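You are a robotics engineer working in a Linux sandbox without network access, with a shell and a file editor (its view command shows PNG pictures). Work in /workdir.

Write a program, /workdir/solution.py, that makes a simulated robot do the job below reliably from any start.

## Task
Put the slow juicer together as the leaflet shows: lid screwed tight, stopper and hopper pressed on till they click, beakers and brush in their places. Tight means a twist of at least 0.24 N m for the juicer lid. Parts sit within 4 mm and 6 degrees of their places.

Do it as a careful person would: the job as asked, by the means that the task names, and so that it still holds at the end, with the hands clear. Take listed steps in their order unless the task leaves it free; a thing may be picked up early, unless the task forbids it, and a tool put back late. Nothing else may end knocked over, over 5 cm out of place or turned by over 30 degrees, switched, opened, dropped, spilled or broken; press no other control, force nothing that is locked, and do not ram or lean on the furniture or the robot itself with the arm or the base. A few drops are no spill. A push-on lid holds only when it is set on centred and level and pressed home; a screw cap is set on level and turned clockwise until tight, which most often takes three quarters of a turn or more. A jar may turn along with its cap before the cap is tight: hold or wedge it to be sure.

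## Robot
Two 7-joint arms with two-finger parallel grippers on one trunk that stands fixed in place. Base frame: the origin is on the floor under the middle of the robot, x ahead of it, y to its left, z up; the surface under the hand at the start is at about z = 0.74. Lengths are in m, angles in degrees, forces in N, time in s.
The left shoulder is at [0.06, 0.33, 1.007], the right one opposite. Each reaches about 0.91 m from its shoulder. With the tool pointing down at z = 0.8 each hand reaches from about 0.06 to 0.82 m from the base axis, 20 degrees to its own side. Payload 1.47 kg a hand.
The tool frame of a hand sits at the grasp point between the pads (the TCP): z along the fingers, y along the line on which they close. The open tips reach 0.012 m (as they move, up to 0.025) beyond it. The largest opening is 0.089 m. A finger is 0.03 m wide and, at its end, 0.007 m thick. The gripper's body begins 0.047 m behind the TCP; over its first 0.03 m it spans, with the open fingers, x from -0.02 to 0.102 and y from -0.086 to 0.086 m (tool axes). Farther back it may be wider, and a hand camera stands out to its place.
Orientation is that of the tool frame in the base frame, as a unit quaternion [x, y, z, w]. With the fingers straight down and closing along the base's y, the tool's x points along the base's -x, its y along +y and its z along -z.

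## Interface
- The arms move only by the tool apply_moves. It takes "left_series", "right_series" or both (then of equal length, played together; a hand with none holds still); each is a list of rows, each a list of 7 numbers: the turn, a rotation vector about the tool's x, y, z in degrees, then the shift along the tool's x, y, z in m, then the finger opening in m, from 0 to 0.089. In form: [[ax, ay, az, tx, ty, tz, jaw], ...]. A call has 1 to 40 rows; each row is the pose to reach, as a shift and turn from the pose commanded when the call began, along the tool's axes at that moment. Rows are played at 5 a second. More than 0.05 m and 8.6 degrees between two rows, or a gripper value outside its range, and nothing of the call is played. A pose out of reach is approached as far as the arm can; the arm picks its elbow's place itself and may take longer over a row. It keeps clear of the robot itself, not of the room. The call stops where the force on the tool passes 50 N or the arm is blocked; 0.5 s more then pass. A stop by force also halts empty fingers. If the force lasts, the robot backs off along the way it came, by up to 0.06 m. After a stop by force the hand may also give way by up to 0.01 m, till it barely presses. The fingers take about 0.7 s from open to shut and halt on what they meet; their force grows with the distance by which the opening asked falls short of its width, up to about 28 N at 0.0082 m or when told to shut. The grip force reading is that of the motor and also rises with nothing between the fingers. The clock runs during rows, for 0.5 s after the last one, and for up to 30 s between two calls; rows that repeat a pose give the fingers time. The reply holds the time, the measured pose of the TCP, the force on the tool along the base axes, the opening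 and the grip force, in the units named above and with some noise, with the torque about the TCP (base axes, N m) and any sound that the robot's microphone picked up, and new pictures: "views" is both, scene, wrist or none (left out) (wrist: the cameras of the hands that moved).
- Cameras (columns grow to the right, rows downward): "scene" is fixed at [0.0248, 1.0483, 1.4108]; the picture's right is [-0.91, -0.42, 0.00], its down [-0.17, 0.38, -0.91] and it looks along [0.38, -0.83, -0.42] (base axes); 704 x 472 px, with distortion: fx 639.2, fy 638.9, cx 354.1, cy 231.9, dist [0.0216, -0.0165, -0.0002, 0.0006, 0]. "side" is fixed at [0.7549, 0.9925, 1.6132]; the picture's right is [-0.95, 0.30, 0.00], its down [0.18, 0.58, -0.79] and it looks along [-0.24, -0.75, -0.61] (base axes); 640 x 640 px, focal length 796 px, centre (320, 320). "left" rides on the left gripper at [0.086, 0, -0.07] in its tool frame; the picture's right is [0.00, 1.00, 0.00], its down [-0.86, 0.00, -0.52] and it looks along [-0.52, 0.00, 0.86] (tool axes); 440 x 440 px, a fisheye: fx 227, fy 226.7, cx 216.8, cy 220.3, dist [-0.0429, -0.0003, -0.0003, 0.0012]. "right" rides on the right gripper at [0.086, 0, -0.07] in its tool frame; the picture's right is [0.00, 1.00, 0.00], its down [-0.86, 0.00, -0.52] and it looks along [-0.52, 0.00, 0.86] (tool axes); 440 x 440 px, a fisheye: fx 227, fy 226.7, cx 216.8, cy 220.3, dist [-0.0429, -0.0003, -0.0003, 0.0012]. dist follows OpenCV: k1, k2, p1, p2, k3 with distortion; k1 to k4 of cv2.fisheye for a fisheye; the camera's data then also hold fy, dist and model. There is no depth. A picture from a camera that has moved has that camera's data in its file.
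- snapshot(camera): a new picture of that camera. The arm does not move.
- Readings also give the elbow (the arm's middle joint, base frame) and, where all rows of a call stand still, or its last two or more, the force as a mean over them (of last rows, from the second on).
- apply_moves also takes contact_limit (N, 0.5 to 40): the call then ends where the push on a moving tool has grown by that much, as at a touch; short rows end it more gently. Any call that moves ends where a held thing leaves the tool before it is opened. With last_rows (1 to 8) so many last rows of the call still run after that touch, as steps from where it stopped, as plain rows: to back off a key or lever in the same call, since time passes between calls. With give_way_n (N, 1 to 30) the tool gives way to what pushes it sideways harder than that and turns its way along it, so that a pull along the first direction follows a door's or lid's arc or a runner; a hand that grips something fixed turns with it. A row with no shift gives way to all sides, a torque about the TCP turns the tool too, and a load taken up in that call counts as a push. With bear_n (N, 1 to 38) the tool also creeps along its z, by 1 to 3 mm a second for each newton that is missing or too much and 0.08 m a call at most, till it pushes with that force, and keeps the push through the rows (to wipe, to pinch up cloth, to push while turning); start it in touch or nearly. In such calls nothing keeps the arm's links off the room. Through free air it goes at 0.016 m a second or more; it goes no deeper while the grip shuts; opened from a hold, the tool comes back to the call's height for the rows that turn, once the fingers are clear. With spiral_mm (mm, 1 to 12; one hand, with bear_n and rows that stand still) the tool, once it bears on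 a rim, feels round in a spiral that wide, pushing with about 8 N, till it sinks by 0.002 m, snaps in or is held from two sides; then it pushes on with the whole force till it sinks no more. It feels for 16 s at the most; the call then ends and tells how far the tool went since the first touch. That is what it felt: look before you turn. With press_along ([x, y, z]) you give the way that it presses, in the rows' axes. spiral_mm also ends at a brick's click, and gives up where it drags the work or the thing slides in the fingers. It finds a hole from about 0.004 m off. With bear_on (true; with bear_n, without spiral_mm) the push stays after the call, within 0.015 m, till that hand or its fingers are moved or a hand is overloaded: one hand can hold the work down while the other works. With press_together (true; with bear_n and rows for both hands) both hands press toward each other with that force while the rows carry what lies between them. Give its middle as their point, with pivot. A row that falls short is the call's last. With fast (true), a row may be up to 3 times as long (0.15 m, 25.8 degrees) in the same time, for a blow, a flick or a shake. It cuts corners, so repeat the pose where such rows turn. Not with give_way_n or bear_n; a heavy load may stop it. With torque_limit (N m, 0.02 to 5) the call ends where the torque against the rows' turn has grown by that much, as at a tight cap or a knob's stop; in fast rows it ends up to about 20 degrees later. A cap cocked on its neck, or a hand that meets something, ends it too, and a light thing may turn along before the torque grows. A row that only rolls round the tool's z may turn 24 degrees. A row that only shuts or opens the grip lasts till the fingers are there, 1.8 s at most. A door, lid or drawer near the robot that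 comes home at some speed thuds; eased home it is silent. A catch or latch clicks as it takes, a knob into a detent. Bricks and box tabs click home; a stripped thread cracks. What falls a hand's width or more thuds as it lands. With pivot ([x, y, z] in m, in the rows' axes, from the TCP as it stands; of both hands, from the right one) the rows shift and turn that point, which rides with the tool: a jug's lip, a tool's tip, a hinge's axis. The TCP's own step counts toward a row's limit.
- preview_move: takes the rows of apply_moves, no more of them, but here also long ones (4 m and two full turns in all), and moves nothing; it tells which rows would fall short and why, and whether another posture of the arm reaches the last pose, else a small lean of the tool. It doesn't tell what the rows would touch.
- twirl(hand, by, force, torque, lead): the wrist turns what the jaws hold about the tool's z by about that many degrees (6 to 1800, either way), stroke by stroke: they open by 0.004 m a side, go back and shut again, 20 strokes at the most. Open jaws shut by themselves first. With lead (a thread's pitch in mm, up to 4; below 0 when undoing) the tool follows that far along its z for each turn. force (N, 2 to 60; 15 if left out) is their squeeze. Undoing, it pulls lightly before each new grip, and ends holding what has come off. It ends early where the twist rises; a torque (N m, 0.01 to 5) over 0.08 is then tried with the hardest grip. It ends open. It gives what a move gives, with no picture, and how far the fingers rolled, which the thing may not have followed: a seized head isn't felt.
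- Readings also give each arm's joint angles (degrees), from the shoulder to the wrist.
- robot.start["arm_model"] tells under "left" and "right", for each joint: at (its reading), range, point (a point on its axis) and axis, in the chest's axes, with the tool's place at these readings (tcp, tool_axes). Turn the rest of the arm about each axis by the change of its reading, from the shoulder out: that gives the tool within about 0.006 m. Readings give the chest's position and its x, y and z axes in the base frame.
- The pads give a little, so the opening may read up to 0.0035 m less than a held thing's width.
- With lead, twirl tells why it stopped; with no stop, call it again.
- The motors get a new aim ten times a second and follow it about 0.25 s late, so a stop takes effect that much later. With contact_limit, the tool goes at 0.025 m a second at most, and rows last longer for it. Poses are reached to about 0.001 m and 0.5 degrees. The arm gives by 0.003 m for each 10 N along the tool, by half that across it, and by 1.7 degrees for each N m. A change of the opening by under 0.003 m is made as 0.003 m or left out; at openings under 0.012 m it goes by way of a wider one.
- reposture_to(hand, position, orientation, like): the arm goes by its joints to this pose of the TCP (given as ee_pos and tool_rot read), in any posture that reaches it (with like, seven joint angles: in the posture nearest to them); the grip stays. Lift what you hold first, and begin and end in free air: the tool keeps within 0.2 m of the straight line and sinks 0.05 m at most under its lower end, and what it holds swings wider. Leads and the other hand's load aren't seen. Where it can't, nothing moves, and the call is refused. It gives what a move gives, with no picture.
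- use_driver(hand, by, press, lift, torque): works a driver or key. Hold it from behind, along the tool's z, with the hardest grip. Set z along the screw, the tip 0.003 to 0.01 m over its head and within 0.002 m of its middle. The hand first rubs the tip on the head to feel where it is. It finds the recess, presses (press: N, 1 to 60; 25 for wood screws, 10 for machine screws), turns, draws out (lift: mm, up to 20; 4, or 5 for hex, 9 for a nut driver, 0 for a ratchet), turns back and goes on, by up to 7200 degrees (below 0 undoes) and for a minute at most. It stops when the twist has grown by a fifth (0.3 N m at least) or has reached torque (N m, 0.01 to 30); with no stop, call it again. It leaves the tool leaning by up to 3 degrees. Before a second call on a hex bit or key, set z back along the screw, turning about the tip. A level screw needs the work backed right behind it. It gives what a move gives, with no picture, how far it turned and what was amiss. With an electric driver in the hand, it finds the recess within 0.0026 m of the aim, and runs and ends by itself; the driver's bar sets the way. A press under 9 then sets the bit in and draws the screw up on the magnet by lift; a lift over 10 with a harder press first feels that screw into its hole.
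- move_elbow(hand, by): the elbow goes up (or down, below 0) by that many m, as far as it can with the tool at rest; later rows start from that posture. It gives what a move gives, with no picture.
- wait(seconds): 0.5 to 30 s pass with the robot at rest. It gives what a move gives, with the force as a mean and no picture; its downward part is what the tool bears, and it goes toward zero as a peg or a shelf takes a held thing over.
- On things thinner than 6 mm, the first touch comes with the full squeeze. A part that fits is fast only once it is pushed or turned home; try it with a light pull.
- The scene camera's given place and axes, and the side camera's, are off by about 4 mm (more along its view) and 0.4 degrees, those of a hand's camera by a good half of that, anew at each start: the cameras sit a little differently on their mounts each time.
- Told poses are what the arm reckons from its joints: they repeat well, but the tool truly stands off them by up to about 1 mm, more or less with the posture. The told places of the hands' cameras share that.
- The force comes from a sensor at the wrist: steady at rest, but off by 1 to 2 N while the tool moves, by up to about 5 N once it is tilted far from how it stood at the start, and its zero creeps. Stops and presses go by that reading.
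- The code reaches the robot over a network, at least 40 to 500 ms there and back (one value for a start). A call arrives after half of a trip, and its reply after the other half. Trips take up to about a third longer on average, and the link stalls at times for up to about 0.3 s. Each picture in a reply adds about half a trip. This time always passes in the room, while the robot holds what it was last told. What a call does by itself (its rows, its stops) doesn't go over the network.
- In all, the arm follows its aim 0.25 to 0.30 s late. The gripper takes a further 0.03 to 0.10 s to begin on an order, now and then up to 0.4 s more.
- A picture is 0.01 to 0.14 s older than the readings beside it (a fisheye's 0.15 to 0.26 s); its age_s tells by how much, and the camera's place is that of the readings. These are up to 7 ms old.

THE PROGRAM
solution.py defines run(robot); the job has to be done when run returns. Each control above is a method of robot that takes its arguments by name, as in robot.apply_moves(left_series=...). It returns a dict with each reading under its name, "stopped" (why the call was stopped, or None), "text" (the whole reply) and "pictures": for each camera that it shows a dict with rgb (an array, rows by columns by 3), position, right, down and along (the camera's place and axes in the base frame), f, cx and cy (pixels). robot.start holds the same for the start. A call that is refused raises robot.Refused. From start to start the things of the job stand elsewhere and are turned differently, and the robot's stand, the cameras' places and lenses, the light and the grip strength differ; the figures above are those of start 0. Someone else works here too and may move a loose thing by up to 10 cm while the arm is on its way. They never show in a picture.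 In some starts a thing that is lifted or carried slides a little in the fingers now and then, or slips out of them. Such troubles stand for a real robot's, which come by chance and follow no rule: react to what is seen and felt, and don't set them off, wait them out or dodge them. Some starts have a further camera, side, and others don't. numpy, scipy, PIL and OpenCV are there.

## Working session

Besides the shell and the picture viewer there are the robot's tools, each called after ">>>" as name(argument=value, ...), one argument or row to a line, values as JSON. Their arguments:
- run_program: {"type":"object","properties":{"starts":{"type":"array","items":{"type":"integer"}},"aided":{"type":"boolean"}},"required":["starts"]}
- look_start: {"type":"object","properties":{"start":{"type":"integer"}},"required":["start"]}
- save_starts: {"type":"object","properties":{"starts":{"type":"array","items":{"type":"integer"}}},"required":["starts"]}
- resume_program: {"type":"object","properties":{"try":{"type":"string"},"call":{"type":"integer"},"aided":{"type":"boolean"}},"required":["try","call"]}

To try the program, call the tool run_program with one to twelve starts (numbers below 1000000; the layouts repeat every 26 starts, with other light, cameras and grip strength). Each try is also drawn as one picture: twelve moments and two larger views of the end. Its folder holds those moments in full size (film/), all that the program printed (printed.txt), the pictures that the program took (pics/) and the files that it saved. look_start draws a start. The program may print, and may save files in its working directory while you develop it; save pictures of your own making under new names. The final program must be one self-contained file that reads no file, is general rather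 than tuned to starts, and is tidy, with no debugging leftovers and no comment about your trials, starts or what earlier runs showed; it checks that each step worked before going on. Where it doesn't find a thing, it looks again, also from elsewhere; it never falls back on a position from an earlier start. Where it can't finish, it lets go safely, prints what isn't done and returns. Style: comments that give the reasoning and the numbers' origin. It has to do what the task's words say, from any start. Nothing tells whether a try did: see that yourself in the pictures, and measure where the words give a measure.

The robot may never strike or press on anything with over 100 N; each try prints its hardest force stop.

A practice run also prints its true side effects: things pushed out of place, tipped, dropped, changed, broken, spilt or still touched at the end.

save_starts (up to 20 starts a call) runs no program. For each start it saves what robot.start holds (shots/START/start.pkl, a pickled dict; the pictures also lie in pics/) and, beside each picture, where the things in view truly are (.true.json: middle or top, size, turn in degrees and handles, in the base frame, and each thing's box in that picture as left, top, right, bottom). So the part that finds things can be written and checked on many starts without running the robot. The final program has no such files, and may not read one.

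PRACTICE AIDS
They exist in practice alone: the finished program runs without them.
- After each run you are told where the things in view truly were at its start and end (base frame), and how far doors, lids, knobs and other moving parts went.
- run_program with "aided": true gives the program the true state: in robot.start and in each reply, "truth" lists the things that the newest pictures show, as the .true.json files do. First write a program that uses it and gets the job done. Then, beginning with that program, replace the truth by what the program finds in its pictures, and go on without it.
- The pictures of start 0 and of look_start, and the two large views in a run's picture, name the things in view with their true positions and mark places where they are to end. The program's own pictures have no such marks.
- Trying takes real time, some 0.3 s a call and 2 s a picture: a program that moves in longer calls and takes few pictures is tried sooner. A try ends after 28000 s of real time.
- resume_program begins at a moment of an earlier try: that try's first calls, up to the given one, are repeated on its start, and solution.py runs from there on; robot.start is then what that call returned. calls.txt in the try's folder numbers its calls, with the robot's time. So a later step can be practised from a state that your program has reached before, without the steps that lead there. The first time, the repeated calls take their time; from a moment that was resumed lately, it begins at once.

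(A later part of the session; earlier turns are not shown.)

```bash
cd /workdir && ls -la . src dev && wc -l src/* && cat dev/build.sh
```

```text
.:
total 116
drwxr-xr-x  9 agent agent  4096 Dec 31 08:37 .
drwxr-xr-x 22 root  root   4096 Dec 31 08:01 ..
drwxr-xr-x  2 agent agent  4096 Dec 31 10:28 dev
drwxr-xr-x  2 agent agent  4096 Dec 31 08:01 pics
drwxr-xr-x 17 agent agent  4096 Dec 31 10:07 runs
drwxr-xr-x 28 agent agent  4096 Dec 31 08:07 shots
-rw-r--r--  1 agent agent 77363 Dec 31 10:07 solution.py
drwxr-xr-x  2 agent agent  4096 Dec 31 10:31 src
drwxr-xr-x  3 agent agent  4096 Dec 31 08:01 start0
drwxr-xr-x  2 agent agent  4096 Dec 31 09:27 v

dev:
total 96
drwxr-xr-x 2 agent agent 4096 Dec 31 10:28 .
drwxr-xr-x 9 agent agent 4096 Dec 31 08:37 ..
-rwxr-xr-x 1 agent agent  189 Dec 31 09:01 build.sh
-rw-r--r-- 1 agent agent  407 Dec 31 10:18 col.py
-rw-r--r-- 1 agent agent 4609 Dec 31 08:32 common.py
-rw-r--r-- 1 agent agent 1167 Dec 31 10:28 d1.py
-rw-r--r-- 1 agent agent  817 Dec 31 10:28 f1.py
-rw-r--r-- 1 agent agent 2437 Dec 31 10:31 fake.py
-rw-r--r-- 1 agent agent 1143 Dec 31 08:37 g1.py
-rw-r--r-- 1 agent agent  865 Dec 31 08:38 g2.py
-rw-r--r-- 1 agent agent 1707 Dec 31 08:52 g3.py
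-rw-r--r-- 1 agent agent 5685 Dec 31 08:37 geo_fit.py
-rw-r--r-- 1 agent agent 5380 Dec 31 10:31 hooks.py
-rw-r--r-- 1 agent agent 1492 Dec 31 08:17 kin0.py
-rw-r--r-- 1 agent agent 2647 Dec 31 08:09 lib0.py
-rw-r--r-- 1 agent agent  783 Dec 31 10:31 p1.py
-rwxr-xr-x 1 agent agent  364 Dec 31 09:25 pr.sh
-rw-r--r-- 1 agent agent  658 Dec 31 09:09 resume.py
-rw-r--r-- 1 agent agent 2831 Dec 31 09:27 sfit.py
-rw-r--r-- 1 agent agent 1921 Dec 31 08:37 shapes_try.py
-rw-r--r-- 1 agent agent 2274 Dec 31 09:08 show.py

src:
total 108
drwxr-xr-x 2 agent agent  4096 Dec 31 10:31 .
drwxr-xr-x 9 agent agent  4096 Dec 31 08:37 ..
-rw-r--r-- 1 agent agent 11125 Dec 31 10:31 10_geometry.py
-rw-r--r-- 1 agent agent  7886 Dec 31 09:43 20_body.py
-rw-r--r-- 1 agent agent  7939 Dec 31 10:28 30_parts.py
-rw-r--r-- 1 agent agent 10620 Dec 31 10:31 40_sight.py
-rw-r--r-- 1 agent agent  5180 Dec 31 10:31 45_search.py
-rw-r--r-- 1 agent agent  3182 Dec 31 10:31 50_world.py
-rw-r--r-- 1 agent agent 11860 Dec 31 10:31 60_arm.py
-rw-r--r-- 1 agent agent  4682 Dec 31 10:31 65_plans.py
-rw-r--r-- 1 agent agent  8765 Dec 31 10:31 68_scout.py
-rw-r--r-- 1 agent agent 13609 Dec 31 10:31 70_job.py
  273 src/10_geometry.py
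  151 src/20_body.py
  133 src/30_parts.py
  210 src/40_sight.py
  107 src/45_search.py
   65 src/50_world.py
  243 src/60_arm.py
   99 src/65_plans.py
  166 src/68_scout.py
  293 src/70_job.py
 1740 total
#!/bin/sh
# build.sh [dev [extra.py]]
cd /workdir; cat src/*.py > solution.py
if [ "$1" = dev ]; then cat dev/hooks.py $2 >> solution.py; fi
python -c "import solution"; rm -rf __pycache__
```

```bash
cd /workdir && cat src/10_geometry.py src/20_body.py
```

```text
import re
from collections import namedtuple
from functools import cache
from itertools import product

import cv2
import numpy as np
from scipy.sparse.csgraph import dijkstra
from scipy.spatial import KDTree
from scipy.spatial.transform import Rotation

TABLE = 0.74                      # height of the table top, as the task gives it
UP = np.array([0.0, 0.0, 1.0])
MM = 0.001


# ---------------------------------------------------------------------------
# Poses: 4 x 4 matrices in metres; angles are degrees unless a name says not
# ---------------------------------------------------------------------------

def pose(p=(0.0, 0.0, 0.0), R=None):
    T = np.eye(4)
    T[:3, 3] = p
    if R is not None:
        T[:3, :3] = R
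    return T


def shift(x=0.0, y=0.0, z=0.0):
    return pose((x, y, z))


def turn(axis, angle):
    """A turn about the x, y or z axis."""
    i, j = {"x": (1, 2), "y": (2, 0), "z": (0, 1)}[axis]
    c, s = np.cos(np.radians(angle)), np.sin(np.radians(angle))
    T = np.eye(4)
    T[i, i], T[i, j], T[j, i], T[j, j] = c, -s, s, c
    return T


def small(v):
    """The pose of a shift v[:3] and a rotation vector v[3:] (radians), or a stack of them."""
    if v.ndim == 1:
        return pose(v[:3], cv2.Rodrigues(v[3:])[0])
    T = np.tile(np.eye(4), (len(v), 1, 1))
    T[:, :3, :3], T[:, :3, 3] = Rotation.from_rotvec(v[:, 3:]).as_matrix(), v[:, :3]
    return T


def inverse(T):
    return np.linalg.inv(T)


def carry(T, points):
    """Points moved by a pose, or by each of a stack of poses."""
    return points @ np.swapaxes(T[..., :3, :3], -1, -2) + T[..., None, :3, 3]


def norm(v):
    return np.sqrt(np.sum(np.square(v), axis=-1))


def unit(v):
    return v / (norm(v)[..., None] + 1e-12)


def wrap(angle, period=360.0):
    return (angle + period / 2) % period - period / 2


def yaw_of(T):
    return np.degrees(np.arctan2(T[1, 0] - T[0, 1], T[0, 0] + T[1, 1]))


def tilt_of(T):
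    return np.degrees(np.arccos(np.clip(T[2, 2], -1, 1)))


def standing(x, y, yaw=0.0):
    return shift(x, y, TABLE) @ turn("z", yaw)


def between(A, B, share):
    """The pose so far along the straight way from A to B."""
    spin = Rotation.from_matrix(A[:3, :3].T @ B[:3, :3]).as_rotvec()
    return pose(A[:3, 3] + share * (B[:3, 3] - A[:3, 3]),
                A[:3, :3] @ cv2.Rodrigues(spin * share)[0])


def apart(A, B):
    """Distance and angle between two poses."""
    cosine = (np.trace(A[:3, :3].T @ B[:3, :3]) - 1) / 2
    return norm(A[:3, 3] - B[:3, 3]), np.degrees(np.arccos(np.clip(cosine, -1, 1)))


# ---------------------------------------------------------------------------
# Solids. One description serves for the edges that a camera should see, for
# what hides them, and for the clearance of the hands.
# ---------------------------------------------------------------------------

class Lathe:
    """A solid of revolution about z from its (radius, height) outline in mm.

    A corner with a third number, 0, is rounded or inside: it shows no edge.
    """
    CELL, PAD = 0.4 * MM, 0.012

    def __init__(self, outline, at=(0, 0)):
        self.corners = np.array([c[:2] for c in outline]) * MM
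        self.sharp = np.array([len(c) == 2 and c[0] > 0 for c in outline])
        self.at = np.array([at[0], at[1], 0.0]) * MM
        self.low = np.array([-self.PAD, self.corners[:, 1].min() - self.PAD])
        self.high = self.corners.max(0) + self.PAD
        cols, rows = np.ceil((self.high - self.low) / self.CELL).astype(int) + 2
        drawn = self.corners.copy()
        drawn[drawn[:, 0] == 0, 0] = -2 * self.PAD     # the axis is no surface
        inside = np.zeros((rows, cols), np.uint8)
        cv2.fillPoly(inside, [np.round((drawn - self.low) / self.CELL).astype(np.int32)], 1)
        out, deep = (cv2.distanceTransform(m, cv2.DIST_L2, cv2.DIST_MASK_PRECISE)
                     for m in (1 - inside, inside))
        self.table = (out - np.maximum(deep - 1, 0)) * self.CELL

    def distance(self, P):
        r = np.hypot(P[..., 0] - self.at[0], P[..., 1] - self.at[1])
        rc, zc = np.minimum(r, self.high[0]), np.clip(P[..., 2], self.low[1], self.high[1])
        near = self.table[((zc - self.low[1]) / self.CELL + 0.5).astype(int),
                          ((rc - self.low[0]) / self.CELL + 0.5).astype(int)]
        beyond = np.hypot(r - rc, P[..., 2] - zc)
        return np.where(beyond > 0, np.sqrt(near ** 2 + beyond * (beyond + 2 * self.PAD)), near)

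    def ring(self, r, z, step):
        a = np.linspace(0, 2 * np.pi, max(12, int(2 * np.pi * r / step)), endpoint=False)
        c, s = np.cos(a), np.sin(a)
        return np.c_[r * c, r * s, np.full_like(a, z)] + self.at, np.c_[-s, c, 0 * a]

    def edges(self, eye, step):
        """Points and directions of the sharp rims and of the outline seen from eye."""
        found = [self.ring(r, z, step) for r, z in self.corners[self.sharp]]
        eye = eye - self.at
        for (r0, z0), (r1, z1) in zip(self.corners, np.roll(self.corners, -1, 0)):
            if z1 - z0 < 4 * MM or min(r0, r1) == 0:    # outer walls run upward
                continue
            cosine = (r0 + (eye[2] - z0) * (r1 - r0) / (z1 - z0)) / (np.hypot(*eye[:2]) + 1e-9)
            if abs(cosine) >= 1:
                continue
            count = max(2, int(1.5 * (z1 - z0) / step))
            share = (np.arange(count)[:, None] + 0.5) / count
            for a in np.arctan2(eye[1], eye[0]) + np.array([1, -1]) * np.arccos(cosine):
                foot = np.array([r0 * np.cos(a), r0 * np.sin(a), z0])
                line = np.array([r1 * np.cos(a), r1 * np.sin(a), z1]) - foot
                found.append((self.at + foot + share * line, np.tile(unit(line), (count, 1))))
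        return found

    def skin(self, step):
        rings = []
        for a, b in zip(self.corners, np.roll(self.corners, -1, 0)):
            if a[0] > 0 or b[0] > 0:
                count = int(np.ceil(norm(b - a) / step))
                rings += [self.ring(*(a + (b - a) * k / count), step)[0] for k in range(count)]
        return np.vstack(rings)


class Block:
    """A box from its x, y and z ranges in mm."""

    def __init__(self, x, y, z, yaw=0, sharp=True):
        low, high = np.array([x, y, z], float).T * MM
        self.half, self.sharp = (high - low) / 2, sharp
        self.T = turn("z", yaw) @ pose((low + high) / 2)

    def distance(self, P):
        d = np.abs((P - self.T[:3, 3]) @ self.T[:3, :3]) - self.half
        deepest = np.maximum(np.maximum(d[..., 0], d[..., 1]), d[..., 2])
        return norm(np.maximum(d, 0)) + np.minimum(deepest, 0)

    def edges(self, eye, step):
        found = []
        for k in range(3 if self.sharp else 0):
            count = int(2 * self.half[k] / step)
            for a, b in ((1, 1), (1, -1), (-1, 1), (-1, -1)) if count else ():
                P = np.tile(np.roll([0.0, a, b], k), (count, 1))
                P[:, k] = (2 * np.arange(count) + 2) / (count + 1) - 1
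                found.append((carry(self.T, P * self.half), np.tile(self.T[:3, k], (count, 1))))
        return found

    def skin(self, step):
        axes = [np.linspace(-1, 1, int(np.ceil(2 * h / step)) + 1) for h in self.half]
        P = np.stack(np.meshgrid(*axes), -1).reshape(-1, 3)
        return carry(self.T, P[np.abs(P).max(1) == 1] * self.half)


class Coil:
    """A round bead wound counter-clockwise about z between two (radius, height) in mm."""

    def __init__(self, first, last, turns, bead):
        self.first, self.rise = np.array(first) * MM, np.subtract(last, first) * MM
        self.turns, self.bead = turns, bead * MM

    def core(self, share):
        r, z = (self.first[k] + share * self.rise[k] for k in (0, 1))
        a = 2 * np.pi * self.turns * share
        return np.stack([r * np.cos(a), r * np.sin(a), z], -1)

    def distance(self, P):
        part_turn = np.arctan2(P[..., 1], P[..., 0]) / (2 * np.pi) % 1
        winding = np.round((P[..., 2] - self.first[1]) / self.rise[1] * self.turns - part_turn)
        winding = np.clip(winding, 0, np.floor(self.turns - part_turn))
        return norm(P - self.core((winding + part_turn) / self.turns)) - self.bead

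    def along(self, step):
        length = np.pi * self.turns * (2 * self.first[0] + self.rise[0])
        P = self.core(np.linspace(0, 1, int(length / step)))
        return P, unit(np.gradient(P, axis=0))

    def edges(self, eye, step):
        P, D = self.along(step)
        across = self.bead * unit(np.cross(D, eye - P))
        return [(P + across, D), (P - across, D)]

    def skin(self, step):
        P = self.along(step)[0]
        return P + self.bead * unit(P * [1, 1, 0])


class Solid:
    """A union of lathes, blocks and coils."""

    def __init__(self, *pieces):
        self.pieces = pieces
        self.points = self.skin(0.012)
        self.middle = (self.points.min(0) + self.points.max(0)) / 2
        self.size = norm(self.points - self.middle).max()
        self.height = self.points[:, 2].max()

    def distance(self, P):
        """Signed distance of points in the solid's own frame; below 0 inside."""
        return np.minimum.reduce([piece.distance(P) for piece in self.pieces])

    def skin(self, step):
        """Points all over the surface, about one step apart."""
        P = np.vstack([piece.skin(step) for piece in self.pieces])
        P = P[np.argsort(-norm(P - P.mean(0)))]          # keep the outermost of each cell
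        return P[np.unique(np.round(P / (0.7 * step)), axis=0, return_index=True)[1]]

    def hides(self, P, eye):
        """Whether the solid lies between each point and the eye (rays stepped by distance)."""
        way, length = unit(eye - P), norm(eye - P)
        nearest = np.sum((self.middle - P) * way, -1)
        gone = np.maximum(1.2 * MM, nearest - self.size)
        length = np.minimum(length, nearest + self.size)
        hidden = np.zeros(len(P), bool)
        live = np.flatnonzero(norm(P + nearest[:, None] * way - self.middle) < self.size)
        while len(live := live[gone[live] < length[live]]):
            ahead = gone[live, None] + np.arange(6) * 1.2 * MM
            d = self.distance(P[live, None] + ahead[..., None] * way[live, None])
            hidden[live] = d.min(1) < -0.3 * MM
            gone[live] = ahead[:, -1] + np.maximum(d[:, -1], 1.2 * MM)
            live = live[~hidden[live]]
        return hidden

    def edges(self, eye, step):
        """Points and directions of the edges that show from eye, in the solid's frame."""
        found = [edge for piece in self.pieces for edge in piece.edges(eye, step)]
        P, D = (np.vstack(part) for part in zip(*found))
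        shown = (self.distance(P) > -0.5 * MM) & ~self.hides(P, eye)
        return P[shown], D[shown]

    def resting(self, tilt):
        """The pose in which the solid rests on the table at this tilt, its middle over the origin."""
        T = turn("y", tilt) @ shift(z=-self.middle[2])
        rounds = np.vstack([piece.skin(4 * MM) for piece in self.pieces if not isinstance(piece, Block)])
        return shift(z=TABLE - carry(T, rounds if tilt % 180 else self.points)[:, 2].min()) @ T


# ---------------------------------------------------------------------------
# The robot's body: kinematics, and balls that cover hand and arm
# ---------------------------------------------------------------------------

OPEN = 0.089
PAD_HALF, PAD_LENGTH = 0.016, 0.039       # a finger pad, measured in the hand's pictures
CAMERA_AT = np.array([0.086, 0.0, -0.07])
POINT_DOWN = turn("y", 180)               # fingers down, camera on the robot's side


def tip_depth(jaw):
    """How far the tips reach beyond the TCP: they swing on 55 mm links, 12 to 25 mm."""
    return np.sqrt(0.055 ** 2 - (jaw / 2 - 0.009) ** 2) - 0.030


def row_of_balls(a, b, count):
    return np.linspace(a, b, count)


def finger_balls(jaw):
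    """Balls (x, y, z, radius in the tool frame) over both fingers and their links."""
    y, z = jaw / 2 / MM, tip_depth(jaw) / MM
    side = np.vstack(
        [row_of_balls((-13, y + 3.5, z - back, 3.5), (13, y + 3.5, z - back, 3.5), 5)
         for back in (3, 13, 24, 35)]
        + [row_of_balls((x, y + 6, z - 12, 4), (x, y + 10, z - 44, 8), 4) for x in (-8, 8)]
        + [row_of_balls((0, y + 18, z - 52, 9), (0, y + 33, z - 78, 9), 3)])
    return np.vstack([side, side * [1, -1, 1, 1]]) * MM


PALM_BALLS = np.vstack(
    [row_of_balls((x, -41, -57, 12), (x, 41, -57, 12), 6) for x in (-12, 12)]
    + [row_of_balls((0, -27, -80, 31), (0, 27, -80, 31), 3),
       row_of_balls((0, -17, -112, 36), (0, 17, -112, 36), 2),
       row_of_balls((0, 0, -140, 42), (0, 0, -255, 44), 5),
       [(0, 42, -160, 14)],                                              # cable gland
       row_of_balls((-48, -10, -90, 15), (-48, 10, -90, 15), 2),         # box on the back
       row_of_balls((-48, -10, -107, 15), (-48, 10, -107, 15), 2),
       row_of_balls((45, 0, -113, 8), (70, 0, -94, 8), 3),               # camera's rod
       [(88, 0, -78, 21)]]) * MM                                         # camera

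HAND_HULL = np.array([(0, -35, -20, 50), (0, 35, -20, 50), (0, 0, -90, 66), (0, 0, -170, 56),
                      (78, 0, -84, 34)]) * MM                            # the same, roughly


def hand_balls(jaw):
    return np.vstack([finger_balls(jaw), PALM_BALLS])


# Balls over the links, measured in the fixed cameras' pictures. Each set hangs on one
# hinge: (index of the hinge, index of the roll joint along the link, balls), a ball being
# (forward, outward along the hinge, along the link, radius) in mm from the hinge's point.
LINK_BALLS = (
    (1, 2, [(0, -65, 0, 62), (0, -70, 70, 52), (0, -55, 135, 56), (0, 0, 160, 58)]),
    (3, 2, [(-45, -10, -55, 54), (0, 0, 0, 54)]),
    (3, 4, [(0, 64, 0, 50), (40, 66, 50, 44), (72, 60, 105, 46), (78, -5, 120, 52),
            (78, 10, 185, 50)]),
    (5, 4, [(0, 20, -105, 48), (0, 45, -55, 44), (0, 48, 0, 46), (0, -5, 0, 48)]),
)
COLUMN = 0.066                            # radius of the pillar under each shoulder
LEVERS = np.array([0.5, 0.7, 0.4, 0.5, 0.3, 0.35, 0.1])     # hand's travel for a radian of a joint


class Chain:
    """Kinematics of one arm, for many postures at a time (radians, shape n x 7)."""

    def __init__(self, start, side):
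        model = start["arm_model"][side]
        chest = pose(start["chest position"], np.array(start["chest axes"]).T)
        self.rest = np.radians(model["at"])
        self.low, self.high = np.radians(model["range"]).T
        self.points = carry(chest, np.array(model["point"]))
        self.axes = unit(np.array(model["axis"]) @ chest[:3, :3].T)
        tool = chest @ pose(model["tcp"], np.array(model["tool_axes"]).T)
        self.tool = pose(tool[:3, 3], Rotation.from_matrix(tool[:3, :3]).as_matrix())
        self.cross = np.array([np.cross(np.eye(3), a) for a in self.axes])
        self.shoulder = self.points[1]
        self.sense = np.sign(self.axes[0, 2])       # the left arm is the right one's mirror image

    def forward(self, q):
        """Tool poses, and a point on and the axis of each joint."""
        R, t = np.tile(np.eye(3), (len(q), 1, 1)), np.zeros((len(q), 3))
        points, axes = np.empty((2, len(q), 7, 3))
        for i, K in enumerate(self.cross):
            points[:, i], axes[:, i] = R @ self.points[i] + t, R @ self.axes[i]
            a = (q[:, i] - self.rest[i])[:, None, None]
            R = R @ (np.eye(3) + np.sin(a) * K + (1 - np.cos(a)) * (K @ K))
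            t = points[:, i] - R @ self.points[i]
        T = np.tile(np.eye(4), (len(q), 1, 1))
        T[:, :3, :3], T[:, :3, 3] = R, t
        return T @ self.tool, points, axes

    def solve(self, q, goals, swivel=None, rounds=5):
        """Postures that reach the goals from q, and whether they do.

        Without swivel the joints change as little as they can, which is how the robot
        itself follows rows. With it, the elbow leans so many radians to the arm's left.
        """
        for _ in range(rounds):
            T, points, axes = self.forward(q)
            spin = Rotation.from_matrix(goals[:, :3, :3] @ np.swapaxes(T[:, :3, :3], 1, 2))
            miss = np.hstack([goals[:, :3, 3] - T[:, :3, 3], 0.3 * spin.as_rotvec()])
            J = np.concatenate([np.cross(axes, T[:, None, :3, 3] - points), 0.3 * axes], 2)
            if swivel is not None:
                elbow, wrist = points[:, 3] - self.shoulder, points[:, 5] - self.shoulder
                left = unit(np.cross(UP, wrist))
                across = (np.cos(swivel)[:, None] * left
                          - np.sin(swivel)[:, None] * np.cross(unit(wrist), left))
                share = np.sum(elbow * wrist, 1) / np.sum(wrist * wrist, 1)
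                rate = np.cross(axes, points[:, 3:4] - points) * (np.arange(7) < 3)[:, None]
                rate -= (share[:, None, None] * np.cross(axes, points[:, 5:6] - points)
                         * (np.arange(7) < 4)[:, None])
                J = np.concatenate([J, rate @ across[:, :, None]], 2)
                miss = np.c_[miss, -np.sum(across * elbow, 1)]
            error = norm(miss)
            if error.max() < 0.05 * MM:
                break
            damping = (1e-5 + 0.1 * error ** 2)[:, None, None] * np.eye(miss.shape[1])
            step = (J @ np.linalg.solve(np.swapaxes(J, 1, 2) @ J + damping, miss[..., None]))[..., 0]
            q = q + step / np.maximum(1, np.abs(step).max(1) / 0.5)[:, None]
        return q, error < 0.7 * MM

    def postures(self, goals, swivel):
        """Elbow-up postures for the goals, with the last joint within its one turn."""
        away = goals[:, :3, 3] - 0.25 * goals[:, :3, 2] - self.shoulder
        q = np.tile(np.radians([0.0, 25, 0, 95, 0, 60, 0]), (len(goals), 1))
        q[:, 0] = self.sense * (np.arctan2(away[:, 1], away[:, 0]) + swivel)
        q[:, 2] = -self.sense * swivel
        rest = np.swapaxes(self.forward(q)[0], 1, 2)[:, :3, :3] @ goals[:, :3, :3]
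        q[:, 6] = self.sense * np.arctan2(rest[:, 1, 0] - rest[:, 0, 1], rest[:, 0, 0] + rest[:, 1, 1])
        q, reached = self.solve(q, goals, swivel, rounds=22)
        q[:, 6] = wrap(q[:, 6], 2 * np.pi)
        return q, reached & self.easy(q)

    def easy(self, q):
        """Off the joints' ends, and off the straight elbow, which lies at 23 degrees."""
        spare = np.minimum(q - self.low, self.high - q).min(-1)
        return (spare > np.radians(7)) & (q[..., 3] > np.radians(34))

    def link_balls(self, points, axes):
        """Middles (n x k x 3) and radii of the balls over the arm's links."""
        middles, radii = [], []
        for hinge, roll, balls in LINK_BALLS:
            balls = np.array(balls) * MM
            y, z = axes[:, hinge], self.sense * axes[:, roll]
            frame = np.stack([np.cross(y, z) * (1 if roll == 2 else -1), -self.sense * y, z], 1)
            middles.append(points[:, None, hinge] + balls[:, :3] @ frame)
            radii.append(balls[:, 3])
        return np.concatenate(middles, 1), np.concatenate(radii)
```

```bash
cd /workdir && cat src/30_parts.py
```

```text
# ---------------------------------------------------------------------------
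# The juicer. Shapes (mm) and colours were measured in close pictures, places
# follow the leaflet. A part's frame is at the middle of its foot, z up; the
# base's and the bowl's x runs from JUICE to PULP.
# ---------------------------------------------------------------------------

AROUND = np.arange(0, 360, 15)            # sides from which a part may be taken


class Grip:
    """Where the pads take a part (mm), and all the tool poses that do so.

    The pads close along y on the point (0, out, height), with their tips `bite` beyond it.
    A part too wide for the jaws is taken by its wall, which may lean. The tool may pitch
    about the closing line, as this leaves the pads flat on the part; the first pitch is best.
    """

    def __init__(self, width, height, bite, out=0, lean=0, spare=20, pitches=(0, 15, 30, 45, 90)):
        self.width, self.open = width * MM, min(OPEN, (width + spare) * MM)
        self.point = shift(z=tip_depth(self.width) - bite * MM)      # in the tool frame
        self.by_wall = out > 0
        styles = [(sign * pitch, flip, rank) for rank, pitch in enumerate(pitches)
                  for sign in ((1, -1) if pitch else (1,)) for flip in ((0, 180) if out else (0,))]
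        self.rank = np.repeat([rank for _, _, rank in styles], len(AROUND))
        self.tools = np.array([turn("z", side) @ shift(0, out * MM, height * MM) @ turn("x", -lean)
                               @ turn("z", flip) @ turn("y", pitch) @ POINT_DOWN @ inverse(self.point)
                               for pitch, flip, _ in styles for side in AROUND])


class Part:
    """One part of the juicer.

    colour: brightness, red over green and blue over green, as logs of the ratio to the table's.
    host, place: what it fits on, and where in that part's frame (mm). Heights over that place
    (mm): free, where it is clear of everything; meets, where it first has to fit; proud, where
    it rests until it is fastened; drop, where the fingers run out of room and let go.
    period: the turn after which it looks the same, 0 if it is round. lies: its tilt on its side.
    """

    def __init__(self, name, colour, pieces, grip=None, host=None, place=(0, 0, 0),
                 free=0, meets=0, proud=0, drop=0, period=0, lies=90):
        self.name, self.colour, self.grip, self.period = name, np.array(colour), grip, period
        self.host, self.place = host, pose(np.array(place) * MM)
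        self.free, self.meets, self.proud, self.drop = np.array([free, meets, proud, drop]) * MM
        self.solid = Solid(*pieces)
        self.body = Solid(*(p for p in pieces if isinstance(p, Lathe) and not p.at.any()))
        self.upright, self.on_side, self.on_head = (self.solid.resting(a) for a in (0, lies, 180))


BEAKER_RING = [(31, 10, 0), (34, 10, 0), (34, 16.5), (31, 16.5)]
BASE = Part("base", (-0.9, 0.8, 0), [
    Block((-140, 140), (-77.5, 77.5), (0, 9)),
    Lathe([(0, 10), (57.2, 11), (54.3, 95), (54.8, 104), (29.8, 104, 0), (29.8, 109),
           (5, 109, 0), (5, 149), (0, 151)]),
    Lathe(BEAKER_RING, (96.7, 0)), Lathe(BEAKER_RING, (-96.7, 0)),
    Lathe([(8.7, 12, 0), (13, 12), (13, 42), (8.7, 42)], (56, -61)),
    Block((-17.5, 17.5), (46.5, 72), (10, 110)),
    Block((-17, -7.8), (57.5, 73), (110, 134)), Block((7.8, 17), (57.5, 73), (110, 134))],
    period=360)
BEAKER = [Lathe([(0, 0), (28.5, 0), (29, 70), (26, 70), (26, 3, 0), (0, 3)])]
JUICE = Part("juice beaker", (0, 0.03, -0.03), BEAKER,
             Grip(58, 52, 10), BASE, (-96.7, 0, 12), free=26, meets=5)
PULP = Part("pulp beaker", (-0.65, -0.55, -0.55), BEAKER,
            Grip(58, 52, 10), BASE, (96.7, 0, 12), free=26, meets=5)
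SIEVE = Part("foam sieve", (-0.15, 0, 0), [
    Lathe([(0, 0), (21, 0), (24.5, 17, 0), (29.5, 17.5), (29.5, 27), (21.8, 27), (21.8, 17),
           (18, 2, 0), (0, 2)])],
    Grip(59, 22, 6), JUICE, (0, 0, 52), free=38, meets=18, drop=4, lies=64)
BOWL = Part("juicing bowl", (-0.3, -0.07, 0.04), [
    Lathe([(6, 0, 0), (52, 0), (52, 12), (52, 62), (49, 62), (49, 12.5), (6, 12.5)]),
    Block((-86, -50), (-10.7, 10.7), (8, 21)), Block((50, 81.2), (-13.5, 13.5), (11, 25.6)),
    Block((-6.1, 6.1), (50, 70.7), (14.5, 27.5)),
    Lathe([(0, 21), (3.8, 21), (3.8, 31), (0, 31)], (-74.4, 0))],
    Grip(5, 50, 12, out=49.5), BASE, (0, 0, 105), free=66, meets=46, period=360)
STOPPER = Part("spout stopper", (-0.4, 0.25, 0.5), [
    Lathe([(0, 0), (8.7, 0), (8.7, 16, 0), (10.4, 16), (10.4, 21), (8, 22, 0), (0, 22)])],
    Grip(21, 18, 11), BOWL, (-74.4, 0, 21.5), free=30, meets=10, proud=1.5, lies=84)
WIPER = Part("wiper frame", (-0.4, 0.6, -0.5), [
    Lathe([(40, 0), (46.5, 0), (46.5, 8), (40, 8)]), Lathe([(42, 47), (48, 47), (48, 61), (42, 61)]),
    *[Block((42, 46.5), (-4.5, 4.5), (8, 47), yaw) for yaw in (45, 135, 225, 315)]],
    Grip(8, 54, 9, out=44), BOWL, (0, 0, 12.5), free=70, meets=50, drop=6, period=90, lies=88)
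STRAINER = Part("strainer cone", (-0.75, 0, 0.02), [
    Lathe([(6, 0, 0), (26.5, 0), (39, 56, 0), (40.7, 56), (40.7, 71), (37, 71), (37, 56),
           (23.5, 3), (6, 3, 0)])],
    Grip(81, 64, 6, pitches=(0, 6, 20, 45, 90)), BASE, (0, 0, 117.5), free=80, meets=34, drop=6,
    lies=76)
AUGER = Part("auger", (-0.75, 0.3, -0.3), [
    Lathe([(0, 0), (18.9, 0), (18.1, 14, 0), (17.3, 54.5, 0), (15.7, 59.5, 0), (11, 65.5, 0),
           (10.5, 84), (0, 84)]),
    Coil((16, 9.8), (27.2, 54.3), 2.25, 3.7), Coil((10.5, 11.3), (22.2, 55.8), 2.25, 2.2)],
    Grip(22, 76, 8), BASE, (0, 0, 120.5), free=87, meets=30, period=360, lies=78)
LID = Part("juicer lid", (-0.55, 0, 0.04), [
    Lathe([(52, 0, 0), (56, 0), (56, 14), (54, 14, 0), (53.5, 35), (50.5, 39.5), (20.5, 40),
           (20.5, 95), (17.4, 95), (17.4, 37, 0), (50, 34, 0)])],
    Grip(42, 78, 10), BOWL, (0, 0, 52.3), free=66, meets=12, proud=2, lies=119)
HOPPER = Part("juicer hopper", (0.15, 0.02, -0.02), [
    Lathe([(21.5, 0, 0), (25.5, 0), (25.5, 14, 0), (27, 16, 0), (45, 42), (42, 42), (24, 17),
           (17.5, 17), (17.5, 14, 0), (21.5, 14, 0)])],
    Grip(4, 34, 8, out=38, lean=35, spare=16), LID, (0, 0, 80.7), free=34, meets=14, proud=1.5,
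    lies=65)
PUSHER = Part("food pusher", (-1.2, 0, 0), [
    Lathe([(0, 0), (15.7, 0), (15.7, 45, 0), (21.5, 45), (21.5, 49), (12, 49, 0), (12, 84, 0),
           (14, 86, 0), (14, 93), (10, 96, 0), (0, 96)])],
    Grip(28, 89, 12), HOPPER, (0, 0, -28), free=86, meets=45, lies=83)
# The brush lies flat and has to stand, so the hand leans 45 degrees one way, then the other.
BRUSH = Part("cleaning brush", (-0.3, -0.35, 0.5), [
    Lathe([(0, 0), (7.3, 0), (7.9, 25, 0), (7.9, 66, 0), (6, 78, 0), (0, 78)]),
    Block((-7, 7), (-7, 1), (76, 112)), Block((-6, 6), (1, 14), (80, 111))],
    Grip(16, 47, -7, pitches=(45, 55, 35)), BASE, (56, -61, 12), free=48, meets=30, period=360)
BRUSH_HEAD = Grip(21, 98, 0, spare=16, pitches=(40, 25, 55))

STEPS = (JUICE, PULP, SIEVE, BOWL, STOPPER, WIPER, STRAINER, AUGER, LID, HOPPER, PUSHER, BRUSH)

Touches = namedtuple("Touches", "tools rank jaw")


def fingertips(point, jaw, leans, spins, toe=0, sides=AROUND):
    """Tool poses that set the fingertips on a point (mm) turned round a part's axis.

    A leaning tool touches with its lower edge, which is toe mm off its middle.
    """
    choices = list(product(sides, leans, spins))
    tools = [turn("z", side) @ pose(np.array(point) * MM) @ turn("y", lean)
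             @ shift(x=-toe * MM * (lean > 0)) @ turn("z", spin) @ POINT_DOWN
             @ shift(z=-tip_depth(jaw)) for side, lean, spin in choices]
    return Touches(np.array(tools), np.array([lean / 10 for _, lean, _ in choices]), jaw)


ON_STOPPER = fingertips((0, 0, 22), 0, (0, 15, 25), (90, 270), toe=6)
ON_HOPPER = fingertips((0, 0, 42), 0.08, (0, 10), (0, 180), toe=14)       # a tip on each side
ON_BOWL = fingertips((51.5, 0, 62), 0, (20, 30, 40), (0, 180), sides=range(-90, 91, 15))
```

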